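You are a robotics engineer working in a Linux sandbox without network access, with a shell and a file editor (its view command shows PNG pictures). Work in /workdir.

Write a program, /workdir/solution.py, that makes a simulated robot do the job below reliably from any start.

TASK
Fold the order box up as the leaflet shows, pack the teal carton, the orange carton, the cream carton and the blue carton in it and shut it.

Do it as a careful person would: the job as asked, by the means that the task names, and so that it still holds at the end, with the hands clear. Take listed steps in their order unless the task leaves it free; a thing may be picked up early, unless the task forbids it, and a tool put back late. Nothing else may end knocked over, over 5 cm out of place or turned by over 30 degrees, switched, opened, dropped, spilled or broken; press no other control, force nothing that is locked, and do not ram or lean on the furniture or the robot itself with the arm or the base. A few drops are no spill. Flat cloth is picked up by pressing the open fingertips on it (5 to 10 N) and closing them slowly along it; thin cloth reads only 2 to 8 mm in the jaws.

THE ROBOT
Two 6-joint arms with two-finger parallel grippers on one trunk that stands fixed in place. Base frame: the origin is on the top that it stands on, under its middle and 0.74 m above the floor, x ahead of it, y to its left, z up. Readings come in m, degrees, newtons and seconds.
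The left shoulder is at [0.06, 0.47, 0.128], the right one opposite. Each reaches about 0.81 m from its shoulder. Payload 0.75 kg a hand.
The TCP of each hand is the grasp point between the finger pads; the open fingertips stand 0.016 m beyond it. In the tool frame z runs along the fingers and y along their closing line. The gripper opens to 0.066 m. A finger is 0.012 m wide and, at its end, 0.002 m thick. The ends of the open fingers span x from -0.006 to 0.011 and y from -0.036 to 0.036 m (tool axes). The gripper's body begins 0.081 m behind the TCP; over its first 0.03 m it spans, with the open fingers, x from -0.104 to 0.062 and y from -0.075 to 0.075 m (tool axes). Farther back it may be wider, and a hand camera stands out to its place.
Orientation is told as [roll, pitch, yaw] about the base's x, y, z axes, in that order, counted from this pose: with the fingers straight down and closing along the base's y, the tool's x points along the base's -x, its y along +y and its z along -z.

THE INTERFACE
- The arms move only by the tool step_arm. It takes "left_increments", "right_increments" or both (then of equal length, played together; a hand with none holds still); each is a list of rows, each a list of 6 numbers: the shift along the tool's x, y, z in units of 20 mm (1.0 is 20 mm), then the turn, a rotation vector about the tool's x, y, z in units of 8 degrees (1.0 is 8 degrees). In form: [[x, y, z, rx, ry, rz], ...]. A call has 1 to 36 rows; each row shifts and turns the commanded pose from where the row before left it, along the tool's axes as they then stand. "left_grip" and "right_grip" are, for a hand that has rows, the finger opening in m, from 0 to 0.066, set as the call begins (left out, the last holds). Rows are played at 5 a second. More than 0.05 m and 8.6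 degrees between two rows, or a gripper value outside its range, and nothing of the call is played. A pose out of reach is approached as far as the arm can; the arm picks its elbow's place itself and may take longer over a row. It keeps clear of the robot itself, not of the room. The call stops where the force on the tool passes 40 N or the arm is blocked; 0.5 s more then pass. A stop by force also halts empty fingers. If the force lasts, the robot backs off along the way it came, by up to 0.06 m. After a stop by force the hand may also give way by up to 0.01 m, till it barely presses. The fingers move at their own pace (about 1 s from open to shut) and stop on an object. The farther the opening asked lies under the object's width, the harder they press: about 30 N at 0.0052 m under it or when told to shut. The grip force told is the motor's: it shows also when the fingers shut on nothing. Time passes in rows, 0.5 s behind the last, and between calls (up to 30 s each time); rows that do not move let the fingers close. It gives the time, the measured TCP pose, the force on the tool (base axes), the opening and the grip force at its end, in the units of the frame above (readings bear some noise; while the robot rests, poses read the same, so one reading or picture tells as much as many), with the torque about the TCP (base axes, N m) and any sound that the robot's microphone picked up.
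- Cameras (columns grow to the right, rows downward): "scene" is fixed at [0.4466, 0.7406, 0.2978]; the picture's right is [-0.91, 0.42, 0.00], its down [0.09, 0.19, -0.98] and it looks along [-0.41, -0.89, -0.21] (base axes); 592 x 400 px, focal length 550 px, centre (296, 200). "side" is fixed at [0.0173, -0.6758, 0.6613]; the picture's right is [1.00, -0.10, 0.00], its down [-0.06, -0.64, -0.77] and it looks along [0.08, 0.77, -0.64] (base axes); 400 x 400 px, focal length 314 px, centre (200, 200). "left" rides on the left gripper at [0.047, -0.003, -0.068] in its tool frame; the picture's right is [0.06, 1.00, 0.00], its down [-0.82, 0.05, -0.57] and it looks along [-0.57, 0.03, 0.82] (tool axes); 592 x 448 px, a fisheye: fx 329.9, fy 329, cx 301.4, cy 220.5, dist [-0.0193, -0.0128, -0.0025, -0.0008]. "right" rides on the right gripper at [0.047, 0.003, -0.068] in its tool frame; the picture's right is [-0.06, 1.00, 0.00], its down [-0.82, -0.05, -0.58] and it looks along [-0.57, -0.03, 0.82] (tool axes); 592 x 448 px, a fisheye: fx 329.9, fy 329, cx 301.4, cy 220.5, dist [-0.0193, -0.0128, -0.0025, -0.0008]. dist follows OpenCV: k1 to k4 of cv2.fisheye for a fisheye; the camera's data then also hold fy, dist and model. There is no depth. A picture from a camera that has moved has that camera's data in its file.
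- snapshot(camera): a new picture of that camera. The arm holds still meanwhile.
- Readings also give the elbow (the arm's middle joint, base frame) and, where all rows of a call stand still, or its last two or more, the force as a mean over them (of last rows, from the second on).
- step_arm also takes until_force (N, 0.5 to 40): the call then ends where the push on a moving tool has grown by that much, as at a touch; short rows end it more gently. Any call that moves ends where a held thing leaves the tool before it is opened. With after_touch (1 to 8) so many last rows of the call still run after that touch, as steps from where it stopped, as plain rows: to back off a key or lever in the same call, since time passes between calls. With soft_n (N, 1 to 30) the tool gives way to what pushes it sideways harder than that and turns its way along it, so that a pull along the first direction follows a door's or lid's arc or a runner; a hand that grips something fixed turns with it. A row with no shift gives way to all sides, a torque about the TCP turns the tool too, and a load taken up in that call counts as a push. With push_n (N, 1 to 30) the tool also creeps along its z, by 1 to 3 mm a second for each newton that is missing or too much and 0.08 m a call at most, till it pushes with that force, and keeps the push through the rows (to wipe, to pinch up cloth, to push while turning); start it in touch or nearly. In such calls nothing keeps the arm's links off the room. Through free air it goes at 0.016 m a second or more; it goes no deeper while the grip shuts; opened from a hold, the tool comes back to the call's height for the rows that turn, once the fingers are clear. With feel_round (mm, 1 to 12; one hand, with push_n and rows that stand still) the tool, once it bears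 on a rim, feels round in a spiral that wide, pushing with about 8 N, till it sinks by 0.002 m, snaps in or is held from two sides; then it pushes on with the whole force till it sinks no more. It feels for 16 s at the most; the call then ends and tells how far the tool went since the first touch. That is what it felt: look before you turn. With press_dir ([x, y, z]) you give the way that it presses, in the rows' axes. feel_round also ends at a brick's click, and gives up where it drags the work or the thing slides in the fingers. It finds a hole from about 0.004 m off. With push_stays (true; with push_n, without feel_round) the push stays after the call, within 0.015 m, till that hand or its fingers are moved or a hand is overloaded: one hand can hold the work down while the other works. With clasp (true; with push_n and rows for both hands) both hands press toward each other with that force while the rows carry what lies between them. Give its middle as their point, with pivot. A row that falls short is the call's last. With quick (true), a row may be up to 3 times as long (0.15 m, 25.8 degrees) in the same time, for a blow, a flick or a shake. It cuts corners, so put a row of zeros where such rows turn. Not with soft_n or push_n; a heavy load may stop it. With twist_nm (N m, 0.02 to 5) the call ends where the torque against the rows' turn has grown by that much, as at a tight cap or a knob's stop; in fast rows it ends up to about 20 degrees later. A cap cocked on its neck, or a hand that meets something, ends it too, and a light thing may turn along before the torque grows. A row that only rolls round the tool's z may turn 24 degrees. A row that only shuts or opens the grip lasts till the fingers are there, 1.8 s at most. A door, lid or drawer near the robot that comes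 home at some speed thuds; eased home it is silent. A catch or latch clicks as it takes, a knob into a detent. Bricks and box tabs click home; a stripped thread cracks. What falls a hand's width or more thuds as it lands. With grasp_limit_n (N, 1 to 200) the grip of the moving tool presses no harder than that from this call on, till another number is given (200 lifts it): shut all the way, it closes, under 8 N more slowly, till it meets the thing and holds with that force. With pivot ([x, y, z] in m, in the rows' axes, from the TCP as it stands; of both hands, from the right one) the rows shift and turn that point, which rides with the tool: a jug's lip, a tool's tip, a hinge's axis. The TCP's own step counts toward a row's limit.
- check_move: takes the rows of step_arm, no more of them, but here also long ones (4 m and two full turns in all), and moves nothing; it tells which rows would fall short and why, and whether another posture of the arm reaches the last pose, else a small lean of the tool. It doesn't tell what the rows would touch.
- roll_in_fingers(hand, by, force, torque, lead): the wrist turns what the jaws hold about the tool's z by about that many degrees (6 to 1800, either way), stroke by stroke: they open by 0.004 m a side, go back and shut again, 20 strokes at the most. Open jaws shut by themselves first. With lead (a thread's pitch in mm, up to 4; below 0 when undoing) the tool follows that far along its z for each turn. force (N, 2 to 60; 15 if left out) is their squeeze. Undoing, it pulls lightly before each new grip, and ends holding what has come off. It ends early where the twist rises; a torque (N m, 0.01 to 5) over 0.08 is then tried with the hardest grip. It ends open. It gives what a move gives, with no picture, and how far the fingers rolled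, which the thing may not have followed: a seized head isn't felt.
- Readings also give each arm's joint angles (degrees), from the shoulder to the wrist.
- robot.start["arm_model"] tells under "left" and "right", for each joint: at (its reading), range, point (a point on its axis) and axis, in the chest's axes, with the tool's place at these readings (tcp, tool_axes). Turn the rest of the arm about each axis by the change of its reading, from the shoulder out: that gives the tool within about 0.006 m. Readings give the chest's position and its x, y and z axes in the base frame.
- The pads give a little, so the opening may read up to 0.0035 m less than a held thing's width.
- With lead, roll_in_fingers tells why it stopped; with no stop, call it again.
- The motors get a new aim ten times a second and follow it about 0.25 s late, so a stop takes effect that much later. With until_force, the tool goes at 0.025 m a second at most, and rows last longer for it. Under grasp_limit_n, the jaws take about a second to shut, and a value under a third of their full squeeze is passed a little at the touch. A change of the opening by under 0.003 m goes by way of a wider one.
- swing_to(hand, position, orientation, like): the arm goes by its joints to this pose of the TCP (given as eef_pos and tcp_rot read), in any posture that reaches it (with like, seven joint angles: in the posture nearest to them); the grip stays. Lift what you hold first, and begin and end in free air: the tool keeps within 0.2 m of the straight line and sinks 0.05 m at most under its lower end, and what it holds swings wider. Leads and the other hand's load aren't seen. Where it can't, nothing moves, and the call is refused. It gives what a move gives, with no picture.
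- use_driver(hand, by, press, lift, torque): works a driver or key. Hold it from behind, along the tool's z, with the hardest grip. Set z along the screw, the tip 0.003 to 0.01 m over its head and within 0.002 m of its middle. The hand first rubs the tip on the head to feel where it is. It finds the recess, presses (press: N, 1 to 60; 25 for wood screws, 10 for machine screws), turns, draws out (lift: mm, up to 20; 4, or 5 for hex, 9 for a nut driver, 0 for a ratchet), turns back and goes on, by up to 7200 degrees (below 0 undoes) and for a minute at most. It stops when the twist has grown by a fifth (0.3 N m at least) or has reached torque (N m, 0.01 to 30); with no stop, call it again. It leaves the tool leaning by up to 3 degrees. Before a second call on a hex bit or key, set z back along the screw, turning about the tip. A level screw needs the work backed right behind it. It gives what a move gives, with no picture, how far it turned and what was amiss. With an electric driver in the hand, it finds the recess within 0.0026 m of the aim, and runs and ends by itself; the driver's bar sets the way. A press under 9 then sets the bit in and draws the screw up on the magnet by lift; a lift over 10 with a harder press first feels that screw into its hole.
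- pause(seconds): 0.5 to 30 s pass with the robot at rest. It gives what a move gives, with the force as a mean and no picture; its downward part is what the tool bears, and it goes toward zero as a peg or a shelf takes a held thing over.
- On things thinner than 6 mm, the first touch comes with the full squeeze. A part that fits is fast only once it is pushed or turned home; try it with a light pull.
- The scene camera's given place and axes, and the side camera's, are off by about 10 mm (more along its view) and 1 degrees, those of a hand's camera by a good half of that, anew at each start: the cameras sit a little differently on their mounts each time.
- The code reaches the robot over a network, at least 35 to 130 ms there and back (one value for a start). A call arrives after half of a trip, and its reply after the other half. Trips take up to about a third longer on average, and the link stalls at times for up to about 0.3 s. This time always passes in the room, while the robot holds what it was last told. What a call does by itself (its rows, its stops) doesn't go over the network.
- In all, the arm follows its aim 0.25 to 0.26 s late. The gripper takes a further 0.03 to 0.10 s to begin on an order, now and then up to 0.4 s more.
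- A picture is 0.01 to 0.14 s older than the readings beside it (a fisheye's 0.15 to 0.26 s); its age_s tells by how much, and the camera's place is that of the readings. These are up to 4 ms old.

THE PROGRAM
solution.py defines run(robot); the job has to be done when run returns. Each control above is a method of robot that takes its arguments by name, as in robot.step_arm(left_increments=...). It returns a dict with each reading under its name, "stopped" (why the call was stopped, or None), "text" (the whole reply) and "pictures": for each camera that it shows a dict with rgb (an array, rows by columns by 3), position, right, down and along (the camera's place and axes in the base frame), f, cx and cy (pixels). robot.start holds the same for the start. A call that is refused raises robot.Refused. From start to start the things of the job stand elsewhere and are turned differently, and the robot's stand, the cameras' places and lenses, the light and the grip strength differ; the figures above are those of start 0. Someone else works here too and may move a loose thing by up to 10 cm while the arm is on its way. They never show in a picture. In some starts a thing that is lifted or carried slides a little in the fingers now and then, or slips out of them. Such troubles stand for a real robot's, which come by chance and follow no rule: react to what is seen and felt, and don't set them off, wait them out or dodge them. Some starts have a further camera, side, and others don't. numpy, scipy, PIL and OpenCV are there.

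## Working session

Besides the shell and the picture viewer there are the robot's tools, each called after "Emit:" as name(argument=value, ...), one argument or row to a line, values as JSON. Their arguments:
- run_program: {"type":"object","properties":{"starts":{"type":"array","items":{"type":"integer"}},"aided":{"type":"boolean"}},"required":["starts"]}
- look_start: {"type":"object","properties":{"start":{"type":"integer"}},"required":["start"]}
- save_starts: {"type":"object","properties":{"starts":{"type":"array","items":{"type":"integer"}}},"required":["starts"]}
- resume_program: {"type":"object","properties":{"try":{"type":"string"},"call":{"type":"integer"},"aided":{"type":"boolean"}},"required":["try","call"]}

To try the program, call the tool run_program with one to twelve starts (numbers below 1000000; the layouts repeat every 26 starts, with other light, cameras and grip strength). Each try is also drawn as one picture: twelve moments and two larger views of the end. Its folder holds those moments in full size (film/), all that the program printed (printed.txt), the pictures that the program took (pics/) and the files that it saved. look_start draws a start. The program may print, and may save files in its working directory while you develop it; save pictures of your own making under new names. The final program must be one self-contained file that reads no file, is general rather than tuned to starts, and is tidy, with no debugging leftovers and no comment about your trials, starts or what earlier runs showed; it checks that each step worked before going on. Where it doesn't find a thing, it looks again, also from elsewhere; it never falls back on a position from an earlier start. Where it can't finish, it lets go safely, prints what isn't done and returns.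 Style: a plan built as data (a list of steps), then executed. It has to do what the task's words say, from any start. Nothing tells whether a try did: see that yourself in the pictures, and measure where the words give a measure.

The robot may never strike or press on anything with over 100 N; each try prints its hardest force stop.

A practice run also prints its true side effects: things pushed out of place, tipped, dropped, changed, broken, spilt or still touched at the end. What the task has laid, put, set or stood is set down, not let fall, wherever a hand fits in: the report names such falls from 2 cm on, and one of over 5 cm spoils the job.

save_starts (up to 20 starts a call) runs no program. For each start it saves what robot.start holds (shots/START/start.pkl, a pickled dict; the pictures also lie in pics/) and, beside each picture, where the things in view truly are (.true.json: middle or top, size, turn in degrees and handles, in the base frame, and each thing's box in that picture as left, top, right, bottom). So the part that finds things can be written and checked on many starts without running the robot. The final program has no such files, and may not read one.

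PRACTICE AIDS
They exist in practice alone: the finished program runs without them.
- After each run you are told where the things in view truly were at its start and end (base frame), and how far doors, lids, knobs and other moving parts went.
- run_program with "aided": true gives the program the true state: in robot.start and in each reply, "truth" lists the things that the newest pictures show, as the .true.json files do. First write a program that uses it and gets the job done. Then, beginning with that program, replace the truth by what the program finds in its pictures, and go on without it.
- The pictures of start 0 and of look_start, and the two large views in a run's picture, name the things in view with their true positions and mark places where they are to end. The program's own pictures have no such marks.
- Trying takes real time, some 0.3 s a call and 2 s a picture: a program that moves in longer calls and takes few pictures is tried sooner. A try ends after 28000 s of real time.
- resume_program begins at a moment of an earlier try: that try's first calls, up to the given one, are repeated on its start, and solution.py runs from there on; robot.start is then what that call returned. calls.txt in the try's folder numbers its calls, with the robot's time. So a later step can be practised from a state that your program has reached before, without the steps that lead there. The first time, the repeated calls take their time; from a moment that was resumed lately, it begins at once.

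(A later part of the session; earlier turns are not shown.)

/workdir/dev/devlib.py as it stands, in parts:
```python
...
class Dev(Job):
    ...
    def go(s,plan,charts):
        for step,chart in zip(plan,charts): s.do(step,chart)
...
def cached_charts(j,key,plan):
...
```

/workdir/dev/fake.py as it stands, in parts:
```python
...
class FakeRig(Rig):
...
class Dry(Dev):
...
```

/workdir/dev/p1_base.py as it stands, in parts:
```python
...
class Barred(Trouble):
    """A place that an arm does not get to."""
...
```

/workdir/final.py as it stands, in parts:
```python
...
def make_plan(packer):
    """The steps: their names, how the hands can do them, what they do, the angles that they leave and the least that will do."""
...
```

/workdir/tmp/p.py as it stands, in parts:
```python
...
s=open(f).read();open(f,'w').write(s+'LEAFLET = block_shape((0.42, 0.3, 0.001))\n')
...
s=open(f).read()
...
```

```bash
cd /workdir; cat > tmp/barred.py <<'E'
import sys; sys.path.insert(0,'/workdir/dev')
from fake import *
class D(Dry):
    seen=None
    def go_over(s,reach):
        if s.seen is None: s.seen={}
        k=s.step
        if s.holder and s.seen.get(k,0)<2 and 'shut' not in k:
            s.seen[k]=s.seen.get(k,0)+1; raise Barred('test')
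        Dry.go_over(s,reach)
FakeRig.sync=lambda s,a:None
j=D(int(sys.argv[1]));plan=make_plan(j.packer);charts=cached_charts(j,'dry'+sys.argv[1],plan)
j.go(plan,charts)
E
(OMP_NUM_THREADS=1 python3 tmp/barred.py 0 > tmp/dry0.txt 2>&1 &) ; OMP_NUM_THREADS=1 python3 tmp/barred.py 2 > tmp/dry2.txt 2>&1; sleep 5; grep -v '^   \(over\)\|gaps' tmp/dry0.txt | cut -c1-190 | head -70; tail -3 tmp/dry0.txt;  tail -3 tmp/dry2.txt
```

```text
   shift [ 152. -130.] 92 -> [ 220. -120.] 100 3
   use room 20 l c3 [ 50 -30   3] z[-0.2  0.1 -1. ] x[-0.5 -0.9 -0. ] q5 59 || r c0 [  0 220   3] z[ 0.  0. -1.] x[ 0.5 -0.9  0. ] q5 48
fold the left side up: test
## 8 fold the left side up t=16 cpu=75
   shift [ 152. -130.] 92 -> [ 220. -120.] 100 3
   use room 20 l c3 [ 50 -30   3] z[-0.2  0.1 -1. ] x[ 0.5  0.9 -0. ] q5 60 || r c0 [  0 220   3] z[ 0.  0. -1.] x[ 0.9 -0.5  0. ] q5 48
fold the left side up: test
## 13 fold the left side up t=27 cpu=77
   shift [ 152. -130.] 92 -> [ 220. -120.] 100 3
   use room 20 l c3 [ 50 -30   3] z[-0.2  0.1 -1. ] x[ 0.8 -0.5 -0.3] q5 60 || r c0 [  0 220   3] z[ 0.  0. -1.] x[0.5 0.9 0. ] q5 48
   use room 20 r c0 [-115    0    4] z[ 0.1  0.  -1. ] x[-0.  1. -0.] q5 37 || l c8 [13  0  3] z[-0.6  0.3 -0.7] x[-0.5 -0.9 -0. ] q5 37
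## 38 fold the left side up t=94 cpu=80
   use room 15 l c5 [115   0   4] z[-0.1  0.  -1. ] x[ 0.  1. -0.] q5 29 || r c5 [-13   0   3] z[ 0.5  0.  -0.9] x[0.9 0.  0.5] q5 29
fold the right side up: test
## 44 fold the right side up t=106 cpu=80
   use room 9 l c4 [115   0   4] z[-0.1  0.  -1. ] x[ 0. -1. -0.] q5 22 || r c5 [-13   0   3] z[ 0.4  0.2 -0.9] x[0.8 0.4 0.5] q5 48
fold the right side up: test
## 49 fold the right side up t=116 cpu=80
   shift [ 220. -120.] 100 -> [220. -80.] 110 2
   use room 20 r c0 [-96 -20  28] z[ 0.  0. -1.] x[0. 1. 0.] q5 54
   use room 15 l c9 [115   0   4] z[-0.1  0.  -1. ] x[ 0.  1. -0.] q5 27 || r c5 [-13   0   3] z[ 0.5  0.  -0.9] x[0.9 0.  0.5] q5 35
## 67 fold the right side up t=169 cpu=81
   use room 20 l c0 [  96 -104   34] z[-0.  0. -1.] x[0. 1. 0.] q5 67 || r c4 [  0 170   3] z[ 0.  0. -1.] x[ 0.5 -0.9  0. ] q5 49
turn the right front ear in: test
## 73 turn the right front ear in t=183 cpu=81
   use room 20 l c4 [  96 -104   34] z[-0.  -0.3 -1. ] x[-0.   1.  -0.3] q5 47 || r c4 [  0 170   3] z[ 0.  0. -1.] x[0.9 0.5 0. ] q5 49
turn the right front ear in: test
## 79 turn the right front ear in t=196 cpu=81
   shift [220. -80.] 110 -> [220. -20.] 100 3
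   use room 20 r c0 [-96 -20  28] z[ 0.  0. -1.] x[0. 1. 0.] q5 57
   use room 19 l c0 [  96 -104   34] z[-0.  0. -1.] x[0. 1. 0.] q5 61 || r c7 [  0 170   3] z[ 0.4  0.2 -0.9] x[ 0.5 -0.9 -0. ] q5 32
## 93 turn the right front ear in t=234 cpu=81
   use room 17 r c0 [ 96 104  34] z[-0.  0. -1.] x[0. 1. 0.] q5 76 || l c5 [  0 -40   3] z[ 0.   0.5 -0.9] x[-1.  0. -0.] q5 86
turn the right back ear in: test
## 98 turn the right back ear in t=246 cpu=81
   use room 19 l c4 [ 96 104  34] z[-0.   0.3 -1. ] x[-0.  -1.  -0.3] q5 41 || r c8 [  0 -40   3] z[ 0.3  0.6 -0.7] x[ 0.9 -0.5 -0. ] q5 83
turn the right back ear in: test
## 103 turn the right back ear in t=259 cpu=84
   shift [220. -20.] 100 -> [ 160. -180.] 80 8
   use room 20 r c1 [-96   5  28] z[ 0.  0. -1.] x[ 0. -1.  0.] q5 51
   use room 13 r c0 [ 96 104  34] z[-0.  0. -1.] x[0. 1. 0.] q5 60 || l c10 [  0 170   3] z[-0.3 -0.6 -0.7] x[ 0.9 -0.5 -0. ] q5 62
turn the right back ear in: the left arm finds no free way
## 109 turn the right back ear in t=277 cpu=88
   shift [ 160. -180.] 80 -> [ 200. -140.] 80 2
   use room 20 r c0 [ 96 -20  28] z[-0.  0. -1.] x[0. 1. 0.] q5 60
   use room 20 l c4 [ 96 104  34] z[-0.   0.3 -1. ] x[-0.  -1.  -0.3] q5 52 || r c8 [  0 -40   3] z[ 0.3  0.6 -0.7] x[ 0.9 -0.5 -0. ] q5 63
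## 123 turn the right back ear in t=314 cpu=89
   shift [ 200. -140.] 80 -> [200. -80.] 120 4
   use room 20 r c0 [-96 -20  28] z[ 0.  0. -1.] x[0. 1. 0.] q5 51
   use room 17 r c4 [-96 104  34] z[ 0.   0.3 -1. ] x[ 0.  -1.  -0.3] q5 36 || l c8 [  0 -40   3] z[ 0.   0.7 -0.7] x[-1.  0. -0.] q5 76
turn the left back ear in: test
## 133 turn the left back ear in t=337 cpu=91
   shift [200. -80.] 120 -> [200. -60.] 120 1
   use room 20 r c0 [-96 -20  28] z[ 0.  0. -1.] x[0. 1. 0.] q5 57
   use room 17 r c4 [-96 104  34] z[ 0.   0.3 -1. ] x[ 0.  -1.  -0.3] q5 37 || l c8 [  0 -40   3] z[ 0.   0.7 -0.7] x[-1.  0. -0.] q5 74
turn the left back ear in: test
## 144 turn the left back ear in t=361 cpu=92
   shift [200. -60.] 120 -> [180. -20.] 100 2
   use room 20 r c0 [-96 -20  28] z[ 0.  0. -1.] x[0. 1. 0.] q5 58
   use room 17 r c4 [-96 104  34] z[ 0.   0.3 -1. ] x[ 0.  -1.  -0.3] q5 37 || l c8 [  0 -40   3] z[ 0.   0.7 -0.7] x[-1.  0. -0.] q5 88
## 160 turn the left back ear in t=404 cpu=92
   shift [180. -20.] 100 -> [ 200. -160.] 50 8
   use room 20 r c0 [-96 -20  28] z[ 0.  0. -1.] x[0. 1. 0.] q5 51
   use room 17 r c0 [ -96 -104   34] z[ 0.  0. -1.] x[0. 1. 0.] q5 50 || l c7 [  0 170   3] z[-0.4  0.2 -0.9] x[-0.5 -0.9 -0. ] q5 62
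turn the left front ear in: test
## 171 turn the left front ear in t=430 cpu=92
   use room 20 r c4 [ -96 -104   34] z[ 0.   0.3 -1. ] x[-0.   1.   0.3] q5 56 || l c10 [  0 170   3] z[-0.6  0.3 -0.7] x[-0.5 -0.9 -0. ] q5 65
turn the left front ear in: test
## 175 turn the left front ear in t=439 cpu=92
   shift [ 200. -160.] 50 -> [ 220. -200.] 70 2
## 479 pack the blue carton t=1104 cpu=108
   use room 17 r c0 [  0 230  71] z[ 0.  -0.8 -0.6] x[-0.   0.6 -0.8] q5 39 || l c3 [  0 -79  35] z[-0.3  0.5 -0.8] x[-0.   0.8  0.6] q5 34
## 497 shut the lid t=1141 cpu=109
## 459 pack the blue carton t=1053 cpu=157
   use room 20 l c0 [  0 230  71] z[ 0.  -0.8 -0.6] x[-0.   0.6 -0.8] q5 36 || r c3 [  0 -77  35] z[ 0.3  0.7 -0.7] x[-1.   0.2 -0.2] q5 49
## 478 shut the lid t=1092 cpu=157
```

```bash
cd /workdir; cp dev/dev_solution.py solution.py; cat solution.py
```

```text
import sys; sys.path.insert(0,'/workdir/dev')
import devlib
def run(robot):
    devlib.dev_run(robot)
```

Emit:
run_program(
  starts=[15,22,24,29,37,38,208,210,213,214,215,217],
  aided=true,
)

```text
start 15: the program ran to its end; ended at 1342 s after 801 calls; force stops 0; side effects: none; picture: runs/064_start15/film.png
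truly, at the start (base frame, m): order box middle [0.189, 0.057, 0.002], turned -104.0 degrees; teal carton middle [0.08, -0.203, 0.014], turned -98.0 degrees; order box inside top [0.19, 0.056, 0.003], turned -104.0 degrees; orange carton middle [0.064, -0.281, 0.013], turned -104.0 degrees; cream carton middle [0.171, -0.221, 0.013], turned -104.0 degrees; blue carton middle [0.156, -0.3, 0.014], turned -98.0 degrees; order box left back ear middle [0.311, 0.15, 0.002], turned to 0.0 degrees (shut 90.0, open 0.0); picking tray middle [0.119, -0.252, 0.006], turned -101.0 degrees; order box left side middle [0.218, 0.174, 0.002], turned to 0.0 degrees (shut 90.0, open 0.0); order box leaflet middle [0.58, 0.132, 0.133], turned -82.0 degrees; order box left lid wing middle [0.399, 0.117, 0.002], turned to 0.0 degrees (shut 90.0, open 0.0); order box left front ear middle [0.124, 0.198, 0.002], turned to -0.0 degrees (shut 90.0, open 0.0); order box right lid wing middle [0.345, -0.096, 0.002], turned to 0.0 degrees (shut 90.0, open 0.0)
truly, at the end (base frame, m): order box middle [0.346, -0.044, 0.002], turned 68.0 degrees; teal carton middle [0.358, -0.087, 0.013], turned -23.0 degrees; order box inside top [0.344, -0.043, 0.003], turned 68.0 degrees; orange carton middle [0.381, -0.018, 0.012], turned -22.0 degrees; cream carton middle [0.321, 0.007, 0.012], turned -23.0 degrees; blue carton middle [0.298, -0.064, 0.013], turned 157.0 degrees; picking tray middle [0.119, -0.252, 0.006], turned -101.0 degrees; order box left side middle [0.309, -0.133, 0.026], turned to 90.9 degrees (shut 90.0, open 0.0); order box left lid wing middle [0.306, -0.127, 0.03], turned to 89.2 degrees (shut 90.0, open 0.0); order box left front ear middle [0.384, -0.132, 0.025],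 turned to 87.5 degrees (shut 90.0, open 0.0); order box left back ear middle [0.256, -0.081, 0.025], turned to 89.5 degrees (shut 90.0, open 0.0); order box inner wall middle [0.425, -0.076, 0.047], turned to 72.7 degrees (shut 90.0, open 0.0); order box wall top middle [0.445, -0.085, 0.037], turned to 48.8 degrees (shut 90.0, open 0.0); order box lid middle [0.339, -0.041, 0.049], turned to 93.4 degrees (shut 90.0, open 0.0); order box lid flap middle [0.404, -0.068, 0.028], turned to 79.1 degrees (shut 90.0, open 0.0); order box right back ear middle [0.309, 0.046, 0.025], turned to 89.5 degrees (shut 90.0, open 0.0)
truly, parts that move: order box left back ear turns from 90 (shut) to 0 (open) degrees: 0 at the start, -59 to 157.8 on the way, 89.5 at the end; order box left side turns from 90 (shut) to 0 (open) degrees: 0 at the start, 0 to 154.7 on the way, 90.9 at the end; order box left lid wing turns from 90 (shut) to 0 (open) degrees: 0 at the start, 0 to 152.9 on the way, 89.2 at the end; order box left front ear turns from 90 (shut) to 0 (open) degrees: -0 at the start, -59.1 to 157.9 on the way, 87.5 at the end; order box right lid wing turns from 90 (shut) to 0 (open) degrees: 0 at the start, 0 to 155.3 on the way, 88.8 at the end; order box right back ear turns from 90 (shut) to 0 (open) degrees: 0 at the start, -51.7 to 158.3 on the way, 89.5 at the end; order box right side turns from 90 (shut) to 0 (open) degrees: 0 at the start, 0 to 152.6 on the way, 90.7 at the end; order box front wall turns from 90 (shut) to 0 (open) degrees: -0 at the start, -0.2 to 90.6 on the way, 40.9 at the end
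                                                                                                                                                                                                                                                                                                                                                                                                                                                                                                                                                                                                                                                                                                                                                                                                                                                                                                                                                                                                                                                                                                                                                                                                                                                                                                                                                                                                                                                                                                                                                                                                                                                                                                                                                                                                                                                                                                                                                                                                                                                                                                                                                                                                                                                                                                                                                                                                                                                                                                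                                                                                                  .

start 22: the program ran to its end; ended at 959 s after 558 calls; force stops 0; side effects: none; picture: runs/064_start22/film.png
truly, at the start (base frame, m): order box middle [0.185, 0.025, 0.002], turned -119.0 degrees; teal carton middle [0.068, -0.209, 0.014], turned -83.0 degrees; order box inside top [0.187, 0.024, 0.003], turned -119.0 degrees; orange carton middle [0.074, -0.289, 0.013], turned -89.0 degrees; cream carton middle [0.161, -0.202, 0.013], turned -89.0 degrees; blue carton middle [0.167, -0.282, 0.014], turned -83.0 degrees; order box leaflet middle [0.564, 0.126, 0.133], turned -77.0 degrees; order box left side middle [0.244, 0.13, 0.002], turned to 0.0 degrees (shut 90.0, open 0.0); order box left front ear middle [0.159, 0.177, 0.002], turned to -0.0 degrees (shut 90.0, open 0.0); picking tray middle [0.119, -0.245, 0.006], turned -86.0 degrees; order box left back ear middle [0.327, 0.084, 0.002], turned to 0.0 degrees (shut 90.0, open 0.0); order box right lid wing middle [0.297, -0.163, 0.002], turned to 0.0 degrees (shut 90.0, open 0.0)
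truly, at the end (base frame, m): order box middle [0.34, -0.08, 0.002], turned 60.0 degrees; teal carton middle [0.343, -0.124, 0.013], turned -30.0 degrees; order box inside top [0.339, -0.079, 0.003], turned 60.0 degrees; orange carton middle [0.375, -0.059, 0.012], turned -30.0 degrees; cream carton middle [0.322, -0.027, 0.012], turned -30.0 degrees; blue carton middle [0.289, -0.092, 0.013], turned -30.0 degrees; picking tray middle [0.119, -0.245, 0.006], turned -86.0 degrees; order box left side middle [0.291, -0.163, 0.026], turned to 89.7 degrees (shut 90.0, open 0.0); order box left lid wing middle [0.29, -0.157, 0.03], turned to 92.0 degrees (shut 90.0, open 0.0); order box left front ear middle [0.365, -0.173, 0.026], turned to 89.6 degrees (shut 90.0, open 0.0); order box left back ear middle [0.246, -0.106, 0.026], turned to 89.4 degrees (shut 90.0, open 0.0); order box wall top middle [0.399, -0.114, 0.05], turned to 84.0 degrees (shut 90.0, open 0.0); order box lid flap middle [0.392, -0.11, 0.028], turned to 86.3 degrees (shut 90.0, open 0.0); order box front wall middle [0.402, -0.116, 0.026], turned to 89.4 degrees (shut 90.0, open 0.0); order box inner wall middle [0.396, -0.112, 0.027], turned to 95.1 degrees (shut 90.0, open 0.0); order box lid middle [0.334, -0.076, 0.049], turned to 93.4 degrees (shut 90.0, open 0.0)
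truly, parts that move: order box left side turns from 90 (shut) to 0 (open) degrees: 0 at the start, 0 to 154.4 on the way, 89.7 at the end; order box left front ear turns from 90 (shut) to 0 (open) degrees: -0 at the start, -58.1 to 156.7 on the way, 89.6 at the end; order box left back ear turns from 90 (shut) to 0 (open) degrees: 0 at the start, -58.1 to 153.6 on the way, 89.4 at the end; order box right lid wing turns from 90 (shut) to 0 (open) degrees: 0 at the start, 0 to 161.2 on the way, 94.7 at the end; order box right back ear turns from 90 (shut) to 0 (open) degrees: 0 at the start, -56.2 to 153.3 on the way, 89.4 at the end; order box right side turns from 90 (shut) to 0 (open) degrees: 0 at the start, 0 to 153.9 on the way, 89.5 at the end; order box front wall turns from 90 (shut) to 0 (open) degrees: -0 at the start, -0.1 to 90.6 on the way, 89.4 at the end; order box wall top turns from 90 (shut) to 0 (open) degrees: -0 at the start, -0 to 86 on the way, 84 at the end
                                                                                                                                                                                                                                                                                                                                                                                                                                                                                                                                                                                                                                                                                                                                                                                                                                                                                                                                                                                                                                                                                                                                                                                                                                                                                                                                                                                                                                                        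                                                                                                                                                                                                                                                                                                                                                                                                                                                                                                                                                                                                                                                                                                                                                                                                                                                                                                                                                                                                                                                                                                                                          .

start 24: the program ran to its end; ended at 829 s after 498 calls; force stops 0; side effects: none; picture: runs/064_start24/film.png
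truly, at the start (base frame, m): order box middle [0.165, 0.116, 0.002], turned -100.0 degrees; teal carton middle [0.073, -0.147, 0.014], turned -93.0 degrees; order box inside top [0.167, 0.116, 0.003], turned -100.0 degrees; orange carton middle [0.064, -0.226, 0.013], turned -99.0 degrees; cream carton middle [0.165, -0.157, 0.013], turned -99.0 degrees; blue carton middle [0.156, -0.237, 0.014], turned -93.0 degrees; order box left back ear middle [0.28, 0.218, 0.002], turned to 0.0 degrees (shut 90.0, open 0.0); order box left lid wing middle [0.37, 0.191, 0.002], turned to 0.0 degrees (shut 90.0, open 0.0); order box left side middle [0.186, 0.235, 0.002], turned to 0.0 degrees (shut 90.0, open 0.0); order box left front ear middle [0.09, 0.252, 0.002], turned to -0.0 degrees (shut 90.0, open 0.0); order box lid middle [0.348, 0.084, 0.002], turned to 0.0 degrees (shut 90.0, open 0.0); order box back wall middle [0.259, 0.099, 0.002], turned to -0.0 degrees (shut 90.0, open 0.0)
truly, at the end (base frame, m): order box middle [0.323, -0.068, 0.002], turned 10.0 degrees; teal carton middle [0.292, -0.099, 0.013], turned -80.0 degrees; order box inside top [0.323, -0.066, 0.003], turned 10.0 degrees; orange carton middle [0.362, -0.084, 0.012], turned -80.0 degrees; cream carton middle [0.352, -0.023, 0.012], turned 100.0 degrees; blue carton middle [0.28, -0.038, 0.013], turned 100.0 degrees; order box left front ear middle [0.268, -0.147, 0.026], turned to 89.6 degrees (shut 90.0, open 0.0); order box wall top middle [0.335, -0.136, 0.05], turned to 88.0 degrees (shut 90.0, open 0.0); order box front wall middle [0.335, -0.139, 0.026], turned to 89.4 degrees (shut 90.0, open 0.0); order box inner wall middle [0.334, -0.132, 0.026], turned to 91.1 degrees (shut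 90.0, open 0.0); order box lid flap middle [0.333, -0.127, 0.029], turned to 86.8 degrees (shut 90.0, open 0.0); picking tray middle [0.116, -0.192, 0.006], turned -96.0 degrees; order box right front ear middle [0.401, -0.124, 0.026], turned to 89.6 degrees (shut 90.0, open 0.0); order box left side middle [0.228, -0.085, 0.026], turned to 89.8 degrees (shut 90.0, open 0.0); order box left lid wing middle [0.233, -0.079, 0.031], turned to 94.7 degrees (shut 90.0, open 0.0); order box lid middle [0.322, -0.061, 0.049], turned to 92.8 degrees (shut 90.0, open 0.0)
truly, parts that move: order box left back ear turns from 90 (shut) to 0 (open) degrees: 0 at the start, -52.3 to 155.3 on the way, 89.4 at the end; order box left lid wing turns from 90 (shut) to 0 (open) degrees: 0 at the start, 0 to 161.9 on the way, 94.7 at the end; order box left side turns from 90 (shut) to 0 (open) degrees: 0 at the start, 0 to 152.7 on the way, 89.8 at the end; order box left front ear turns from 90 (shut) to 0 (open) degrees: -0 at the start, -52.3 to 160 on the way, 89.6 at the end; order box lid turns from 90 (shut) to 0 (open) degrees: 0 at the start, -0.9 to 92.8 on the way, 92.8 at the end; order box back wall turns from 90 (shut) to 0 (open) degrees: -0 at the start, -0.8 to 90.5 on the way, 87.4 at the end; order box front wall turns from 90 (shut) to 0 (open) degrees: -0 at the start, -0.2 to 90.6 on the way, 89.4 at the end; order box wall top turns from 90 (shut) to 0 (open) degrees: -0 at the start, -0 to 89.8 on the way, 88 at the end
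                                                                                                                                                                                                                                                                                                                                                                                                                                                                                                                                                                                                                                                                                                                                                                                                                                                                                                                                                                                                                                                                                                                                                                                                                                                                                                                                                                                                                                                                                                                                                                                                                                                                                                                                                                                                                                                                                                                                                                                                                                                                                                                                                                                                                                                                                                                                                                                                                                                                                                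                                                                                                  .

start 29: the program ran to its end; ended at 868 s after 493 calls; force stops 0; side effects: none; picture: runs/064_start29/film.png
truly, at the start (base frame, m): order box middle [0.163, 0.032, 0.002], turned -84.0 degrees; teal carton middle [0.08, -0.21, 0.014], turned -87.0 degrees; order box inside top [0.165, 0.032, 0.003], turned -84.0 degrees; orange carton middle [0.079, -0.29, 0.013], turned -93.0 degrees; cream carton middle [0.173, -0.21, 0.013], turned -93.0 degrees; blue carton middle [0.172, -0.29, 0.014], turned -87.0 degrees; order box left lid wing middle [0.34, 0.161, 0.002], turned to 0.0 degrees (shut 90.0, open 0.0); order box left back ear middle [0.246, 0.161, 0.002], turned to 0.0 degrees (shut 90.0, open 0.0); picking tray middle [0.127, -0.25, 0.006], turned -90.0 degrees; order box left side middle [0.151, 0.152, 0.002], turned to 0.0 degrees (shut 90.0, open 0.0)
truly, at the end (base frame, m): order box middle [0.264, -0.087, 0.002], turned -1.0 degrees; teal carton middle [0.226, -0.11, 0.013], turned -91.0 degrees; order box inside top [0.264, -0.085, 0.003], turned -1.0 degrees; orange carton middle [0.3, -0.108, 0.012], turned -90.0 degrees; cream carton middle [0.303, -0.048, 0.012], turned 89.0 degrees; blue carton middle [0.228, -0.05, 0.013], turned 88.0 degrees; order box wall top middle [0.263, -0.155, 0.05], turned to 88.3 degrees (shut 90.0, open 0.0); picking tray middle [0.127, -0.25, 0.006], turned -90.0 degrees; order box front wall middle [0.263, -0.159, 0.026], turned to 89.4 degrees (shut 90.0, open 0.0); order box inner wall middle [0.263, -0.151, 0.026], turned to 90.9 degrees (shut 90.0, open 0.0); order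 box right front ear middle [0.33, -0.156, 0.026], turned to 89.6 degrees (shut 90.0, open 0.0); order box lid flap middle [0.263, -0.147, 0.025], turned to 85.0 degrees (shut 90.0, open 0.0); order box left front ear middle [0.196, -0.154, 0.026], turned to 89.6 degrees (shut 90.0, open 0.0); order box lid middle [0.264, -0.08, 0.047], turned to 94.7 degrees (shut 90.0, open 0.0); order box right side middle [0.36, -0.088, 0.026], turned to 89.6 degrees (shut 90.0, open 0.0); order box right lid wing middle [0.355, -0.083, 0.029], turned to 91.9 degrees (shut 90.0, open 0.0)
truly, parts that move: order box left lid wing turns from 90 (shut) to 0 (open) degrees: 0 at the start, 0 to 165.3 on the way, 97.2 at the end; order box left back ear turns from 90 (shut) to 0 (open) degrees: 0 at the start, -61.6 to 153.9 on the way, 89.4 at the end; order box left side turns from 90 (shut) to 0 (open) degrees: 0 at the start, 0 to 155.5 on the way, 89.3 at the end; order box right side turns from 90 (shut) to 0 (open) degrees: 0 at the start, 0 to 147 on the way, 89.6 at the end; order box right back ear turns from 90 (shut) to 0 (open) degrees: 0 at the start, -29.1 to 156.1 on the way, 89.4 at the end; order box left front ear turns from 90 (shut) to 0 (open) degrees: -0 at the start, -61.7 to 159.6 on the way, 89.6 at the end; order box right front ear turns from 90 (shut) to 0 (open) degrees: -0 at the start, -29.2 to 155.3 on the way, 89.6 at the end; order box back wall turns from 90 (shut) to 0 (open) degrees: -0 at the start, -1.7 to 90.5 on the way, 87.5 at the end
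                                                                                                                                                                                                                                                                                                                                                                                                                                                                                                                                                                                                                                                                                                                                                                                                                                                                                                                                                                                                                                                                                                                                                                                                                                                                                                                                                                                                                                                                                                                                                                                                                                                                                                                                                                                                                                                                                                                                                                                                                                                                                                                                                                                                                                                                                                                                                                                                                                                                                                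                                                                                                  .

start 37: the program ran to its end; ended at 810 s after 480 calls; force stops 0; side effects: none; picture: runs/064_start37/film.png
truly, at the start (base frame, m): order box middle [0.152, 0.035, 0.002], turned -78.0 degrees; teal carton middle [0.077, -0.201, 0.014], turned -98.0 degrees; order box inside top [0.154, 0.035, 0.003], turned -78.0 degrees; orange carton middle [0.062, -0.28, 0.013], turned -104.0 degrees; cream carton middle [0.168, -0.219, 0.013], turned -104.0 degrees; blue carton middle [0.153, -0.297, 0.014], turned -98.0 degrees; order box right back ear middle [0.27, -0.064, 0.002], turned to 0.0 degrees (shut 90.0, open 0.0); order box right lid wing middle [0.36, -0.035, 0.002], turned to 0.0 degrees (shut 90.0, open 0.0); order box back wall middle [0.246, 0.054, 0.002], turned to -0.0 degrees (shut 90.0, open 0.0); order box lid middle [0.335, 0.072, 0.002], turned to 0.0 degrees (shut 90.0, open 0.0); order box right side middle [0.177, -0.083, 0.002], turned to 0.0 degrees (shut 90.0, open 0.0); order box lid flap middle [0.419, 0.09, 0.002], turned to 0.0 degrees (shut 90.0, open 0.0); order box left lid wing middle [0.315, 0.181, 0.002], turned to 0.0 degrees (shut 90.0, open 0.0); order box left back ear middle [0.221, 0.172, 0.002], turned to 0.0 degrees (shut 90.0, open 0.0); order box right front ear middle [0.081, -0.103, 0.002], turned to -0.0 degrees (shut 90.0, open 0.0); order box left side middle [0.128, 0.153, 0.002], turned to 0.0 degrees (shut 90.0, open 0.0)
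truly, at the end (base frame, m): order box middle [0.318, -0.064, 0.002], turned 11.0 degrees; teal carton middle [0.286, -0.096, 0.013], turned -78.0 degrees; order box inside top [0.317, -0.063, 0.003], turned 11.0 degrees; orange carton middle [0.359, -0.078, 0.012], turned -78.0 degrees; cream carton middle [0.345, -0.017, 0.012], turned 102.0 degrees; blue carton middle [0.273, -0.032, 0.013], turned 101.0 degrees; picking tray middle [0.116, -0.249, 0.006], turned -101.0 degrees; order box left front ear middle [0.265, -0.144, 0.026], turned to 89.6 degrees (shut 90.0, open 0.0); order box wall top middle [0.331, -0.131, 0.05], turned to 88.3 degrees (shut 90.0, open 0.0); order box front wall middle [0.332, -0.135, 0.026], turned to 89.4 degrees (shut 90.0, open 0.0); order box inner wall middle [0.33, -0.128, 0.026], turned to 90.9 degrees (shut 90.0, open 0.0); order box lid flap middle [0.329, -0.123, 0.029], turned to 86.8 degrees (shut 90.0, open 0.0); order box right front ear middle [0.397, -0.118, 0.026], turned to 89.6 degrees (shut 90.0, open 0.0); order box left side middle [0.223, -0.083, 0.026], turned to 89.6 degrees (shut 90.0, open 0.0); order box left lid wing middle [0.227, -0.078, 0.031], turned to 91.0 degrees (shut 90.0, open 0.0); order box lid middle [0.316, -0.057, 0.049], turned to 92.8 degrees (shut 90.0, open 0.0)
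truly, parts that move: order box right back ear turns from 90 (shut) to 0 (open) degrees: 0 at the start, -49.8 to 157.5 on the way, 89.4 at the end; order box right lid wing turns from 90 (shut) to 0 (open) degrees: 0 at the start, 0 to 165.7 on the way, 96.2 at the end; order box back wall turns from 90 (shut) to 0 (open) degrees: -0 at the start, -0.5 to 90.5 on the way, 87.4 at the end; order box lid turns from 90 (shut) to 0 (open) degrees: 0 at the start, -0.8 to 92.8 on the way, 92.8 at the end; order box right side turns from 90 (shut) to 0 (open) degrees: 0 at the start, 0 to 152.1 on the way, 89.2 at the end; order box lid flap turns from 90 (shut) to 0 (open) degrees: 0 at the start, 0 to 111.4 on the way, 86.8 at the end; order box left lid wing turns from 90 (shut) to 0 (open) degrees: 0 at the start, 0 to 155.4 on the way, 91 at the end; order box left back ear turns from 90 (shut) to 0 (open) degrees: 0 at the start, -61.7 to 153.5 on the way, 89.4 at the end
                                                                                                                                                                                                                                                                                                                                                                                                                                                                                                                                                                                                                                                                                                                                                                                                                                                                                                                                                                                                                                                                                                                                                                                                                                                                                                                                                                                                                                                                  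                                                                                                                                                                                                                                                                                                                                                                                                                                                                                                                                                                                                                                                                                                                                                                                                                                                                                                                                                                                                                                                                                                                                .

start 38: the program ran to its end; ended at 1003 s after 610 calls; force stops 1, the hardest at 47 N; side effects: none; picture: runs/064_start38/film.png
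truly, at the start (base frame, m): order box middle [0.148, -0.087, 0.002], turned 84.0 degrees; teal carton middle [0.181, 0.152, 0.014], turned 77.0 degrees; order box inside top [0.146, -0.087, 0.003], turned 84.0 degrees; orange carton middle [0.204, 0.229, 0.013], turned 71.0 degrees; cream carton middle [0.092, 0.178, 0.013], turned 71.0 degrees; blue carton middle [0.114, 0.255, 0.014], turned 77.0 degrees; order box left front ear middle [0.232, -0.217, 0.002], turned to -0.0 degrees (shut 90.0, open 0.0); picking tray middle [0.146, 0.204, 0.006], turned 74.0 degrees; order box left side middle [0.135, -0.207, 0.002], turned to 0.0 degrees (shut 90.0, open 0.0); order box inner wall middle [0.297, -0.102, 0.002], turned to -0.0 degrees (shut 90.0, open 0.0); order box wall top middle [0.27, -0.1, 0.002], turned to -0.0 degrees (shut 90.0, open 0.0); order box front wall middle [0.243, -0.097, 0.002], turned to -0.0 degrees (shut 90.0, open 0.0)
truly, at the end (base frame, m): order box middle [0.205, -0.046, 0.002], turned -158.0 degrees; teal carton middle [0.23, -0.008, 0.013], turned -69.0 degrees; order box inside top [0.206, -0.047, 0.003], turned -158.0 degrees; orange carton middle [0.167, -0.039, 0.012], turned -68.0 degrees; cream carton middle [0.186, -0.098, 0.012], turned 111.0 degrees; blue carton middle [0.254, -0.068, 0.013], turned -69.0 degrees; picking tray middle [0.148, 0.2, 0.006], turned 72.0 degrees; order box right back ear middle [0.166, -0.135, 0.026], turned to 89.4 degrees (shut 90.0, open 0.0); order box back wall middle [0.232, -0.113, 0.026], turned to 87.5 degrees (shut 90.0, open 0.0); order box left back ear middle [0.295, -0.084, 0.026], turned to 89.5 degrees (shut 90.0, open 0.0); order box lid middle [0.208, -0.052, 0.047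], turned to 94.6 degrees (shut 90.0, open 0.0); order box right lid wing middle [0.123, -0.083, 0.029], turned to 96.8 degrees (shut 90.0, open 0.0); order box left front ear middle [0.243, 0.043, 0.026], turned to 89.6 degrees (shut 90.0, open 0.0); order box right side middle [0.115, -0.081, 0.026], turned to 89.6 degrees (shut 90.0, open 0.0); order box wall top middle [0.18, 0.018, 0.05], turned to 87.2 degrees (shut 90.0, open 0.0); order box front wall middle [0.179, 0.021, 0.026], turned to 89.4 degrees (shut 90.0, open 0.0)
truly, parts that move: order box left front ear turns from 90 (shut) to 0 (open) degrees: -0 at the start, -61.1 to 151.5 on the way, 89.6 at the end; order box left side turns from 90 (shut) to 0 (open) degrees: 0 at the start, 0 to 155.3 on the way, 89.6 at the end; order box inner wall turns from 90 (shut) to 0 (open) degrees: -0 at the start, -0 to 126 on the way, 91.9 at the end; order box wall top turns from 90 (shut) to 0 (open) degrees: -0 at the start, -0 to 89.1 on the way, 87.2 at the end; order box front wall turns from 90 (shut) to 0 (open) degrees: -0 at the start, -0.1 to 90.6 on the way, 89.4 at the end; order box left back ear turns from 90 (shut) to 0 (open) degrees: 0 at the start, -61 to 153.9 on the way, 89.5 at the end; order box right side turns from 90 (shut) to 0 (open) degrees: 0 at the start, 0 to 154.9 on the way, 89.6 at the end; order box back wall turns from 90 (shut) to 0 (open) degrees: -0 at the start, -0.7 to 90.5 on the way, 87.5 at the end
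                                                                                                                                                                                                                                                                                                                                                                                                                                                                                                                                                                                                                                                                                                                                                                                                                                                                                                                                                                                                                                                                                                                                                                                                                                                                                                                                                                                                                                                                                                                                                                                                                                                                                                                                                                                                                                                                                                                                                                                                                                                                                                                                                                                                                                                                                                                                                                                                                                                                                                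                                                                                                  .

start 208: the program ran to its end; ended at 1041 s after 607 calls; force stops 0; side effects: none; picture: runs/064_start208/film.png
truly, at the start (base frame, m): order box middle [0.152, -0.13, 0.002], turned 92.0 degrees; teal carton middle [0.178, 0.16, 0.014], turned 96.0 degrees; order box inside top [0.15, -0.13, 0.003], turned 92.0 degrees; orange carton middle [0.174, 0.24, 0.013], turned 90.0 degrees; cream carton middle [0.085, 0.155, 0.013], turned 90.0 degrees; blue carton middle [0.081, 0.235, 0.014], turned 96.0 degrees; order box right front ear middle [0.245, -0.005, 0.002], turned to -0.0 degrees (shut 90.0, open 0.0); order box inner wall middle [0.302, -0.124, 0.002], turned to -0.0 degrees (shut 90.0, open 0.0); order box wall top middle [0.275, -0.125, 0.002], turned to -0.0 degrees (shut 90.0, open 0.0); order box right side middle [0.147, -0.009, 0.002], turned to 0.0 degrees (shut 90.0, open 0.0); order box front wall middle [0.248, -0.126, 0.002], turned to -0.0 degrees (shut 90.0, open 0.0); order box right back ear middle [0.052, -0.013, 0.002], turned to 0.0 degrees (shut 90.0, open 0.0); picking tray middle [0.128, 0.198, 0.006], turned 93.0 degrees; order box left front ear middle [0.254, -0.246, 0.002], turned to -0.0 degrees (shut 90.0, open 0.0); order box back wall middle [0.056, -0.134, 0.002], turned to -0.0 degrees (shut 90.0, open 0.0); order box left side middle [0.157, -0.25, 0.002], turned to 0.0 degrees (shut 90.0, open 0.0)
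truly, at the end (base frame, m): order box middle [0.203, -0.003, 0.002], turned -147.0 degrees; teal carton middle [0.221, 0.04, 0.013], turned 123.0 degrees; order box inside top [0.204, -0.005, 0.003], turned -147.0 degrees; orange carton middle [0.16, -0.002, 0.012], turned 123.0 degrees; cream carton middle [0.194, -0.057, 0.012], turned 123.0 degrees; blue carton middle [0.256, -0.016, 0.013], turned 123.0 degrees; picking tray middle [0.128, 0.198, 0.006], turned 93.0 degrees; order box left front ear middle [0.223, 0.091, 0.026], turned to 89.6 degrees (shut 90.0, open 0.0); order box right back ear middle [0.182, -0.099, 0.026], turned to 89.5 degrees (shut 90.0, open 0.0); order box back wall middle [0.242, -0.065, 0.026], turned to 88.0 degrees (shut 90.0, open 0.0); order box wall top middle [0.166, 0.054, 0.05], turned to 86.8 degrees (shut 90.0, open 0.0); order box left side middle [0.285, 0.049, 0.026], turned to 89.4 degrees (shut 90.0, open 0.0); order box left lid wing middle [0.282, 0.042, 0.03], turned to 92.2 degrees (shut 90.0, open 0.0); order box front wall middle [0.165, 0.057, 0.026], turned to 89.4 degrees (shut 90.0, open 0.0); order box inner wall middle [0.168, 0.051, 0.026], turned to 92.3 degrees (shut 90.0, open 0.0); order box lid flap middle [0.171, 0.047, 0.026], turned to 86.3 degrees (shut 90.0, open 0.0)
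truly, parts that move: order box right front ear turns from 90 (shut) to 0 (open) degrees: -0 at the start, -58.3 to 154.7 on the way, 89.6 at the end; order box inner wall turns from 90 (shut) to 0 (open) degrees: -0 at the start, -0 to 126.7 on the way, 92.3 at the end; order box wall top turns from 90 (shut) to 0 (open) degrees: -0 at the start, -0 to 89 on the way, 86.8 at the end; order box right side turns from 90 (shut) to 0 (open) degrees: 0 at the start, 0 to 154.5 on the way, 89.9 at the end; order box front wall turns from 90 (shut) to 0 (open) degrees: -0 at the start, -0.1 to 90.7 on the way, 89.4 at the end; order box right back ear turns from 90 (shut) to 0 (open) degrees: 0 at the start, -58.2 to 153.7 on the way, 89.5 at the end; order box left front ear turns from 90 (shut) to 0 (open) degrees: -0 at the start, -48.3 to 155.1 on the way, 89.6 at the end; order box back wall turns from 90 (shut) to 0 (open) degrees: -0 at the start, -1.3 to 90.5 on the way, 88 at the end
                                                                                                                                                                                                                                                                                                                                                                                                                                                                                                                                                                                                                                                                                                                                                                                                                                                                                                                                                                                                                                                                                                                                                                                                                                                                                                                                                                                                                                                    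                                                                                                                                                                                                                                                                                                                                                                                                                                                                                                                                                                                                                                                                                                                                                                                                                                                                                                                                                                                                                                                                                                                                              .

start 210: the program ran to its end; ended at 858 s after 514 calls; force stops 0; side effects: none; picture: runs/064_start210/film.png
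truly, at the start (base frame, m): order box middle [0.154, 0.023, 0.002], turned -84.0 degrees; teal carton middle [0.082, -0.196, 0.014], turned -92.0 degrees; order box inside top [0.156, 0.023, 0.003], turned -84.0 degrees; orange carton middle [0.075, -0.276, 0.013], turned -98.0 degrees; cream carton middle [0.175, -0.204, 0.013], turned -98.0 degrees; blue carton middle [0.168, -0.284, 0.014], turned -92.0 degrees; order box back wall middle [0.25, 0.033, 0.002], turned to -0.0 degrees (shut 90.0, open 0.0); order box right back ear middle [0.262, -0.087, 0.002], turned to 0.0 degrees (shut 90.0, open 0.0); order box lid middle [0.34, 0.043, 0.002], turned to 0.0 degrees (shut 90.0, open 0.0); order box right lid wing middle [0.355, -0.066, 0.002], turned to 0.0 degrees (shut 90.0, open 0.0); order box right side middle [0.168, -0.097, 0.002], turned to 0.0 degrees (shut 90.0, open 0.0); order box lid flap middle [0.425, 0.052, 0.002], turned to 0.0 degrees (shut 90.0, open 0.0); order box left lid wing middle [0.33, 0.153, 0.002], turned to 0.0 degrees (shut 90.0, open 0.0); order box left back ear middle [0.236, 0.153, 0.002], turned to 0.0 degrees (shut 90.0, open 0.0); order box left side middle [0.141, 0.143, 0.002], turned to 0.0 degrees (shut 90.0, open 0.0); order box front wall middle [0.059, 0.012, 0.002], turned to -0.0 degrees (shut 90.0, open 0.0)
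truly, at the end (base frame, m): order box middle [0.346, -0.105, 0.002], turned 50.0 degrees; teal carton middle [0.342, -0.148, 0.013], turned -40.0 degrees; order box inside top [0.344, -0.104, 0.003], turned 50.0 degrees; orange carton middle [0.387, -0.091, 0.012], turned -39.0 degrees; cream carton middle [0.338, -0.051, 0.012], turned -40.0 degrees; blue carton middle [0.292, -0.108, 0.013], turned -40.0 degrees; order box left front ear middle [0.354, -0.201, 0.026], turned to 89.6 degrees (shut 90.0, open 0.0); order box left side middle [0.283, -0.179, 0.026], turned to 89.5 degrees (shut 90.0, open 0.0); order box left lid wing middle [0.283, -0.173, 0.031], turned to 89.4 degrees (shut 90.0, open 0.0); picking tray middle [0.126, -0.24, 0.006], turned -95.0 degrees; order box wall top middle [0.398, -0.15, 0.05], turned to 89.3 degrees (shut 90.0, open 0.0); order box front wall middle [0.401, -0.152, 0.026], turned to 89.4 degrees (shut 90.0, open 0.0); order box lid flap middle [0.392, -0.144, 0.029], turned to 86.5 degrees (shut 90.0, open 0.0); order box inner wall middle [0.395, -0.147, 0.026], turned to 89.8 degrees (shut 90.0, open 0.0); order box left back ear middle [0.248, -0.114, 0.026], turned to 89.4 degrees (shut 90.0, open 0.0); order box lid middle [0.34, -0.101, 0.049], turned to 93.1 degrees (shut 90.0, open 0.0)
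truly, parts that move: order box back wall turns from 90 (shut) to 0 (open) degrees: -0 at the start, -1.3 to 90.5 on the way, 87.4 at the end; order box right back ear turns from 90 (shut) to 0 (open) degrees: 0 at the start, -54.9 to 157.7 on the way, 89.4 at the end; order box lid turns from 90 (shut) to 0 (open) degrees: 0 at the start, -0.7 to 93.1 on the way, 93.1 at the end; order box right lid wing turns from 90 (shut) to 0 (open) degrees: 0 at the start, 0 to 155.6 on the way, 90.7 at the end; order box right side turns from 90 (shut) to 0 (open) degrees: 0 at the start, 0 to 153.6 on the way, 89.4 at the end; order box lid flap turns from 90 (shut) to 0 (open) degrees: 0 at the start, 0 to 107.6 on the way, 86.5 at the end; order box left lid wing turns from 90 (shut) to 0 (open) degrees: 0 at the start, 0 to 153.3 on the way, 89.4 at the end; order box left back ear turns from 90 (shut) to 0 (open) degrees: 0 at the start, -65.6 to 149.1 on the way, 89.4 at the end
                                                                                                                                                                                                                                                                                                                                                                                                                                                                                                                                                                                                                                                                                                                                                                                                                                                                                                                                                                                                                                                                                                                                                                                                                                                                                                                                                                                                                                                                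                                                                                                                                                                                                                                                                                                                                                                                                                                                                                                                                                                                                                                                                                                                                                                                                                                                                                                                                                                                                                                                                                                                                  .

start 213: the program ran to its end; ended at 912 s after 551 calls; force stops 0; side effects: none; picture: runs/064_start213/film.png
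truly, at the start (base frame, m): order box middle [0.164, -0.141, 0.002], turned 111.0 degrees; teal carton middle [0.187, 0.156, 0.014], turned 75.0 degrees; order box inside top [0.162, -0.141, 0.003], turned 111.0 degrees; orange carton middle [0.211, 0.232, 0.013], turned 69.0 degrees; cream carton middle [0.098, 0.184, 0.013], turned 69.0 degrees; blue carton middle [0.123, 0.261, 0.014], turned 75.0 degrees; order box right front ear middle [0.211, 0.007, 0.002], turned to -0.0 degrees (shut 90.0, open 0.0); order box inner wall middle [0.304, -0.087, 0.002], turned to -0.0 degrees (shut 90.0, open 0.0); order box wall top middle [0.279, -0.096, 0.002], turned to -0.0 degrees (shut 90.0, open 0.0); order box front wall middle [0.253, -0.106, 0.002], turned to -0.0 degrees (shut 90.0, open 0.0); order box right side middle [0.12, -0.028, 0.002], turned to 0.0 degrees (shut 90.0, open 0.0); order box left front ear middle [0.298, -0.218, 0.002], turned to -0.0 degrees (shut 90.0, open 0.0); picking tray middle [0.153, 0.209, 0.006], turned 72.0 degrees; order box left side middle [0.207, -0.253, 0.002], turned to 0.0 degrees (shut 90.0, open 0.0); order box right back ear middle [0.032, -0.063, 0.002], turned to 0.0 degrees (shut 90.0, open 0.0); order box back wall middle [0.074, -0.175, 0.002], turned to -0.0 degrees (shut 90.0, open 0.0)
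truly, at the end (base frame, m): order box middle [0.209, -0.04, 0.002], turned -157.0 degrees; teal carton middle [0.234, -0.003, 0.013], turned -67.0 degrees; order box inside top [0.209, -0.041, 0.003], turned -157.0 degrees; orange carton middle [0.165, -0.031, 0.012], turned -68.0 degrees; cream carton middle [0.191, -0.092, 0.012], turned 113.0 degrees; blue carton middle [0.257, -0.06, 0.013], turned -68.0 degrees; picking tray middle [0.153, 0.209, 0.006], turned 72.0 degrees; order box right back ear middle [0.171, -0.13, 0.025], turned to 89.4 degrees (shut 90.0, open 0.0); order box back wall middle [0.237, -0.107, 0.026], turned to 87.4 degrees (shut 90.0, open 0.0); order box left back ear middle [0.299, -0.076, 0.025], turned to 89.4 degrees (shut 90.0, open 0.0); order box lid middle [0.211, -0.046, 0.048], turned to 93.7 degrees (shut 90.0, open 0.0); order box right lid wing middle [0.127, -0.079, 0.03], turned to 94.1 degrees (shut 90.0, open 0.0); order box left front ear middle [0.244, 0.049, 0.026], turned to 89.6 degrees (shut 90.0, open 0.0); order box right side middle [0.12, -0.077, 0.026], turned to 90.1 degrees (shut 90.0, open 0.0); order box wall top middle [0.182, 0.024, 0.05], turned to 87.6 degrees (shut 90.0, open 0.0); order box front wall middle [0.181, 0.027, 0.026], turned to 89.4 degrees (shut 90.0, open 0.0)
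truly, parts that move: order box right front ear turns from 90 (shut) to 0 (open) degrees: -0 at the start, -62.8 to 153.9 on the way, 89.6 at the end; order box inner wall turns from 90 (shut) to 0 (open) degrees: -0 at the start, -0 to 135.6 on the way, 91.5 at the end; order box wall top turns from 90 (shut) to 0 (open) degrees: -0 at the start, -0 to 89.6 on the way, 87.6 at the end; order box front wall turns from 90 (shut) to 0 (open) degrees: -0 at the start, -0.1 to 90.7 on the way, 89.4 at the end; order box right side turns from 90 (shut) to 0 (open) degrees: 0 at the start, 0 to 155.9 on the way, 90.1 at the end; order box left front ear turns from 90 (shut) to 0 (open) degrees: -0 at the start, -45.4 to 156 on the way, 89.6 at the end; order box left side turns from 90 (shut) to 0 (open) degrees: 0 at the start, 0 to 150.8 on the way, 90 at the end; order box right back ear turns from 90 (shut) to 0 (open) degrees: 0 at the start, -62.8 to 153.8 on the way, 89.4 at the end
                                                                                                                                                                                                                                                                                                                                                                                                                                                                                                                                                                                                                                                                                                                                                                                                                                                                                                                                                                                                                                                                                                                                                                                                                                                                                                                                                                                                                                                       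                                                                                                                                                                                                                                                                                                                                                                                                                                                                                                                                                                                                                                                                                                                                                                                                                                                                                                                                                                                                                                                                                                                                           .

start 214: the program ran to its end; ended at 798 s after 483 calls; force stops 0; side effects: none; picture: runs/064_start214/film.png
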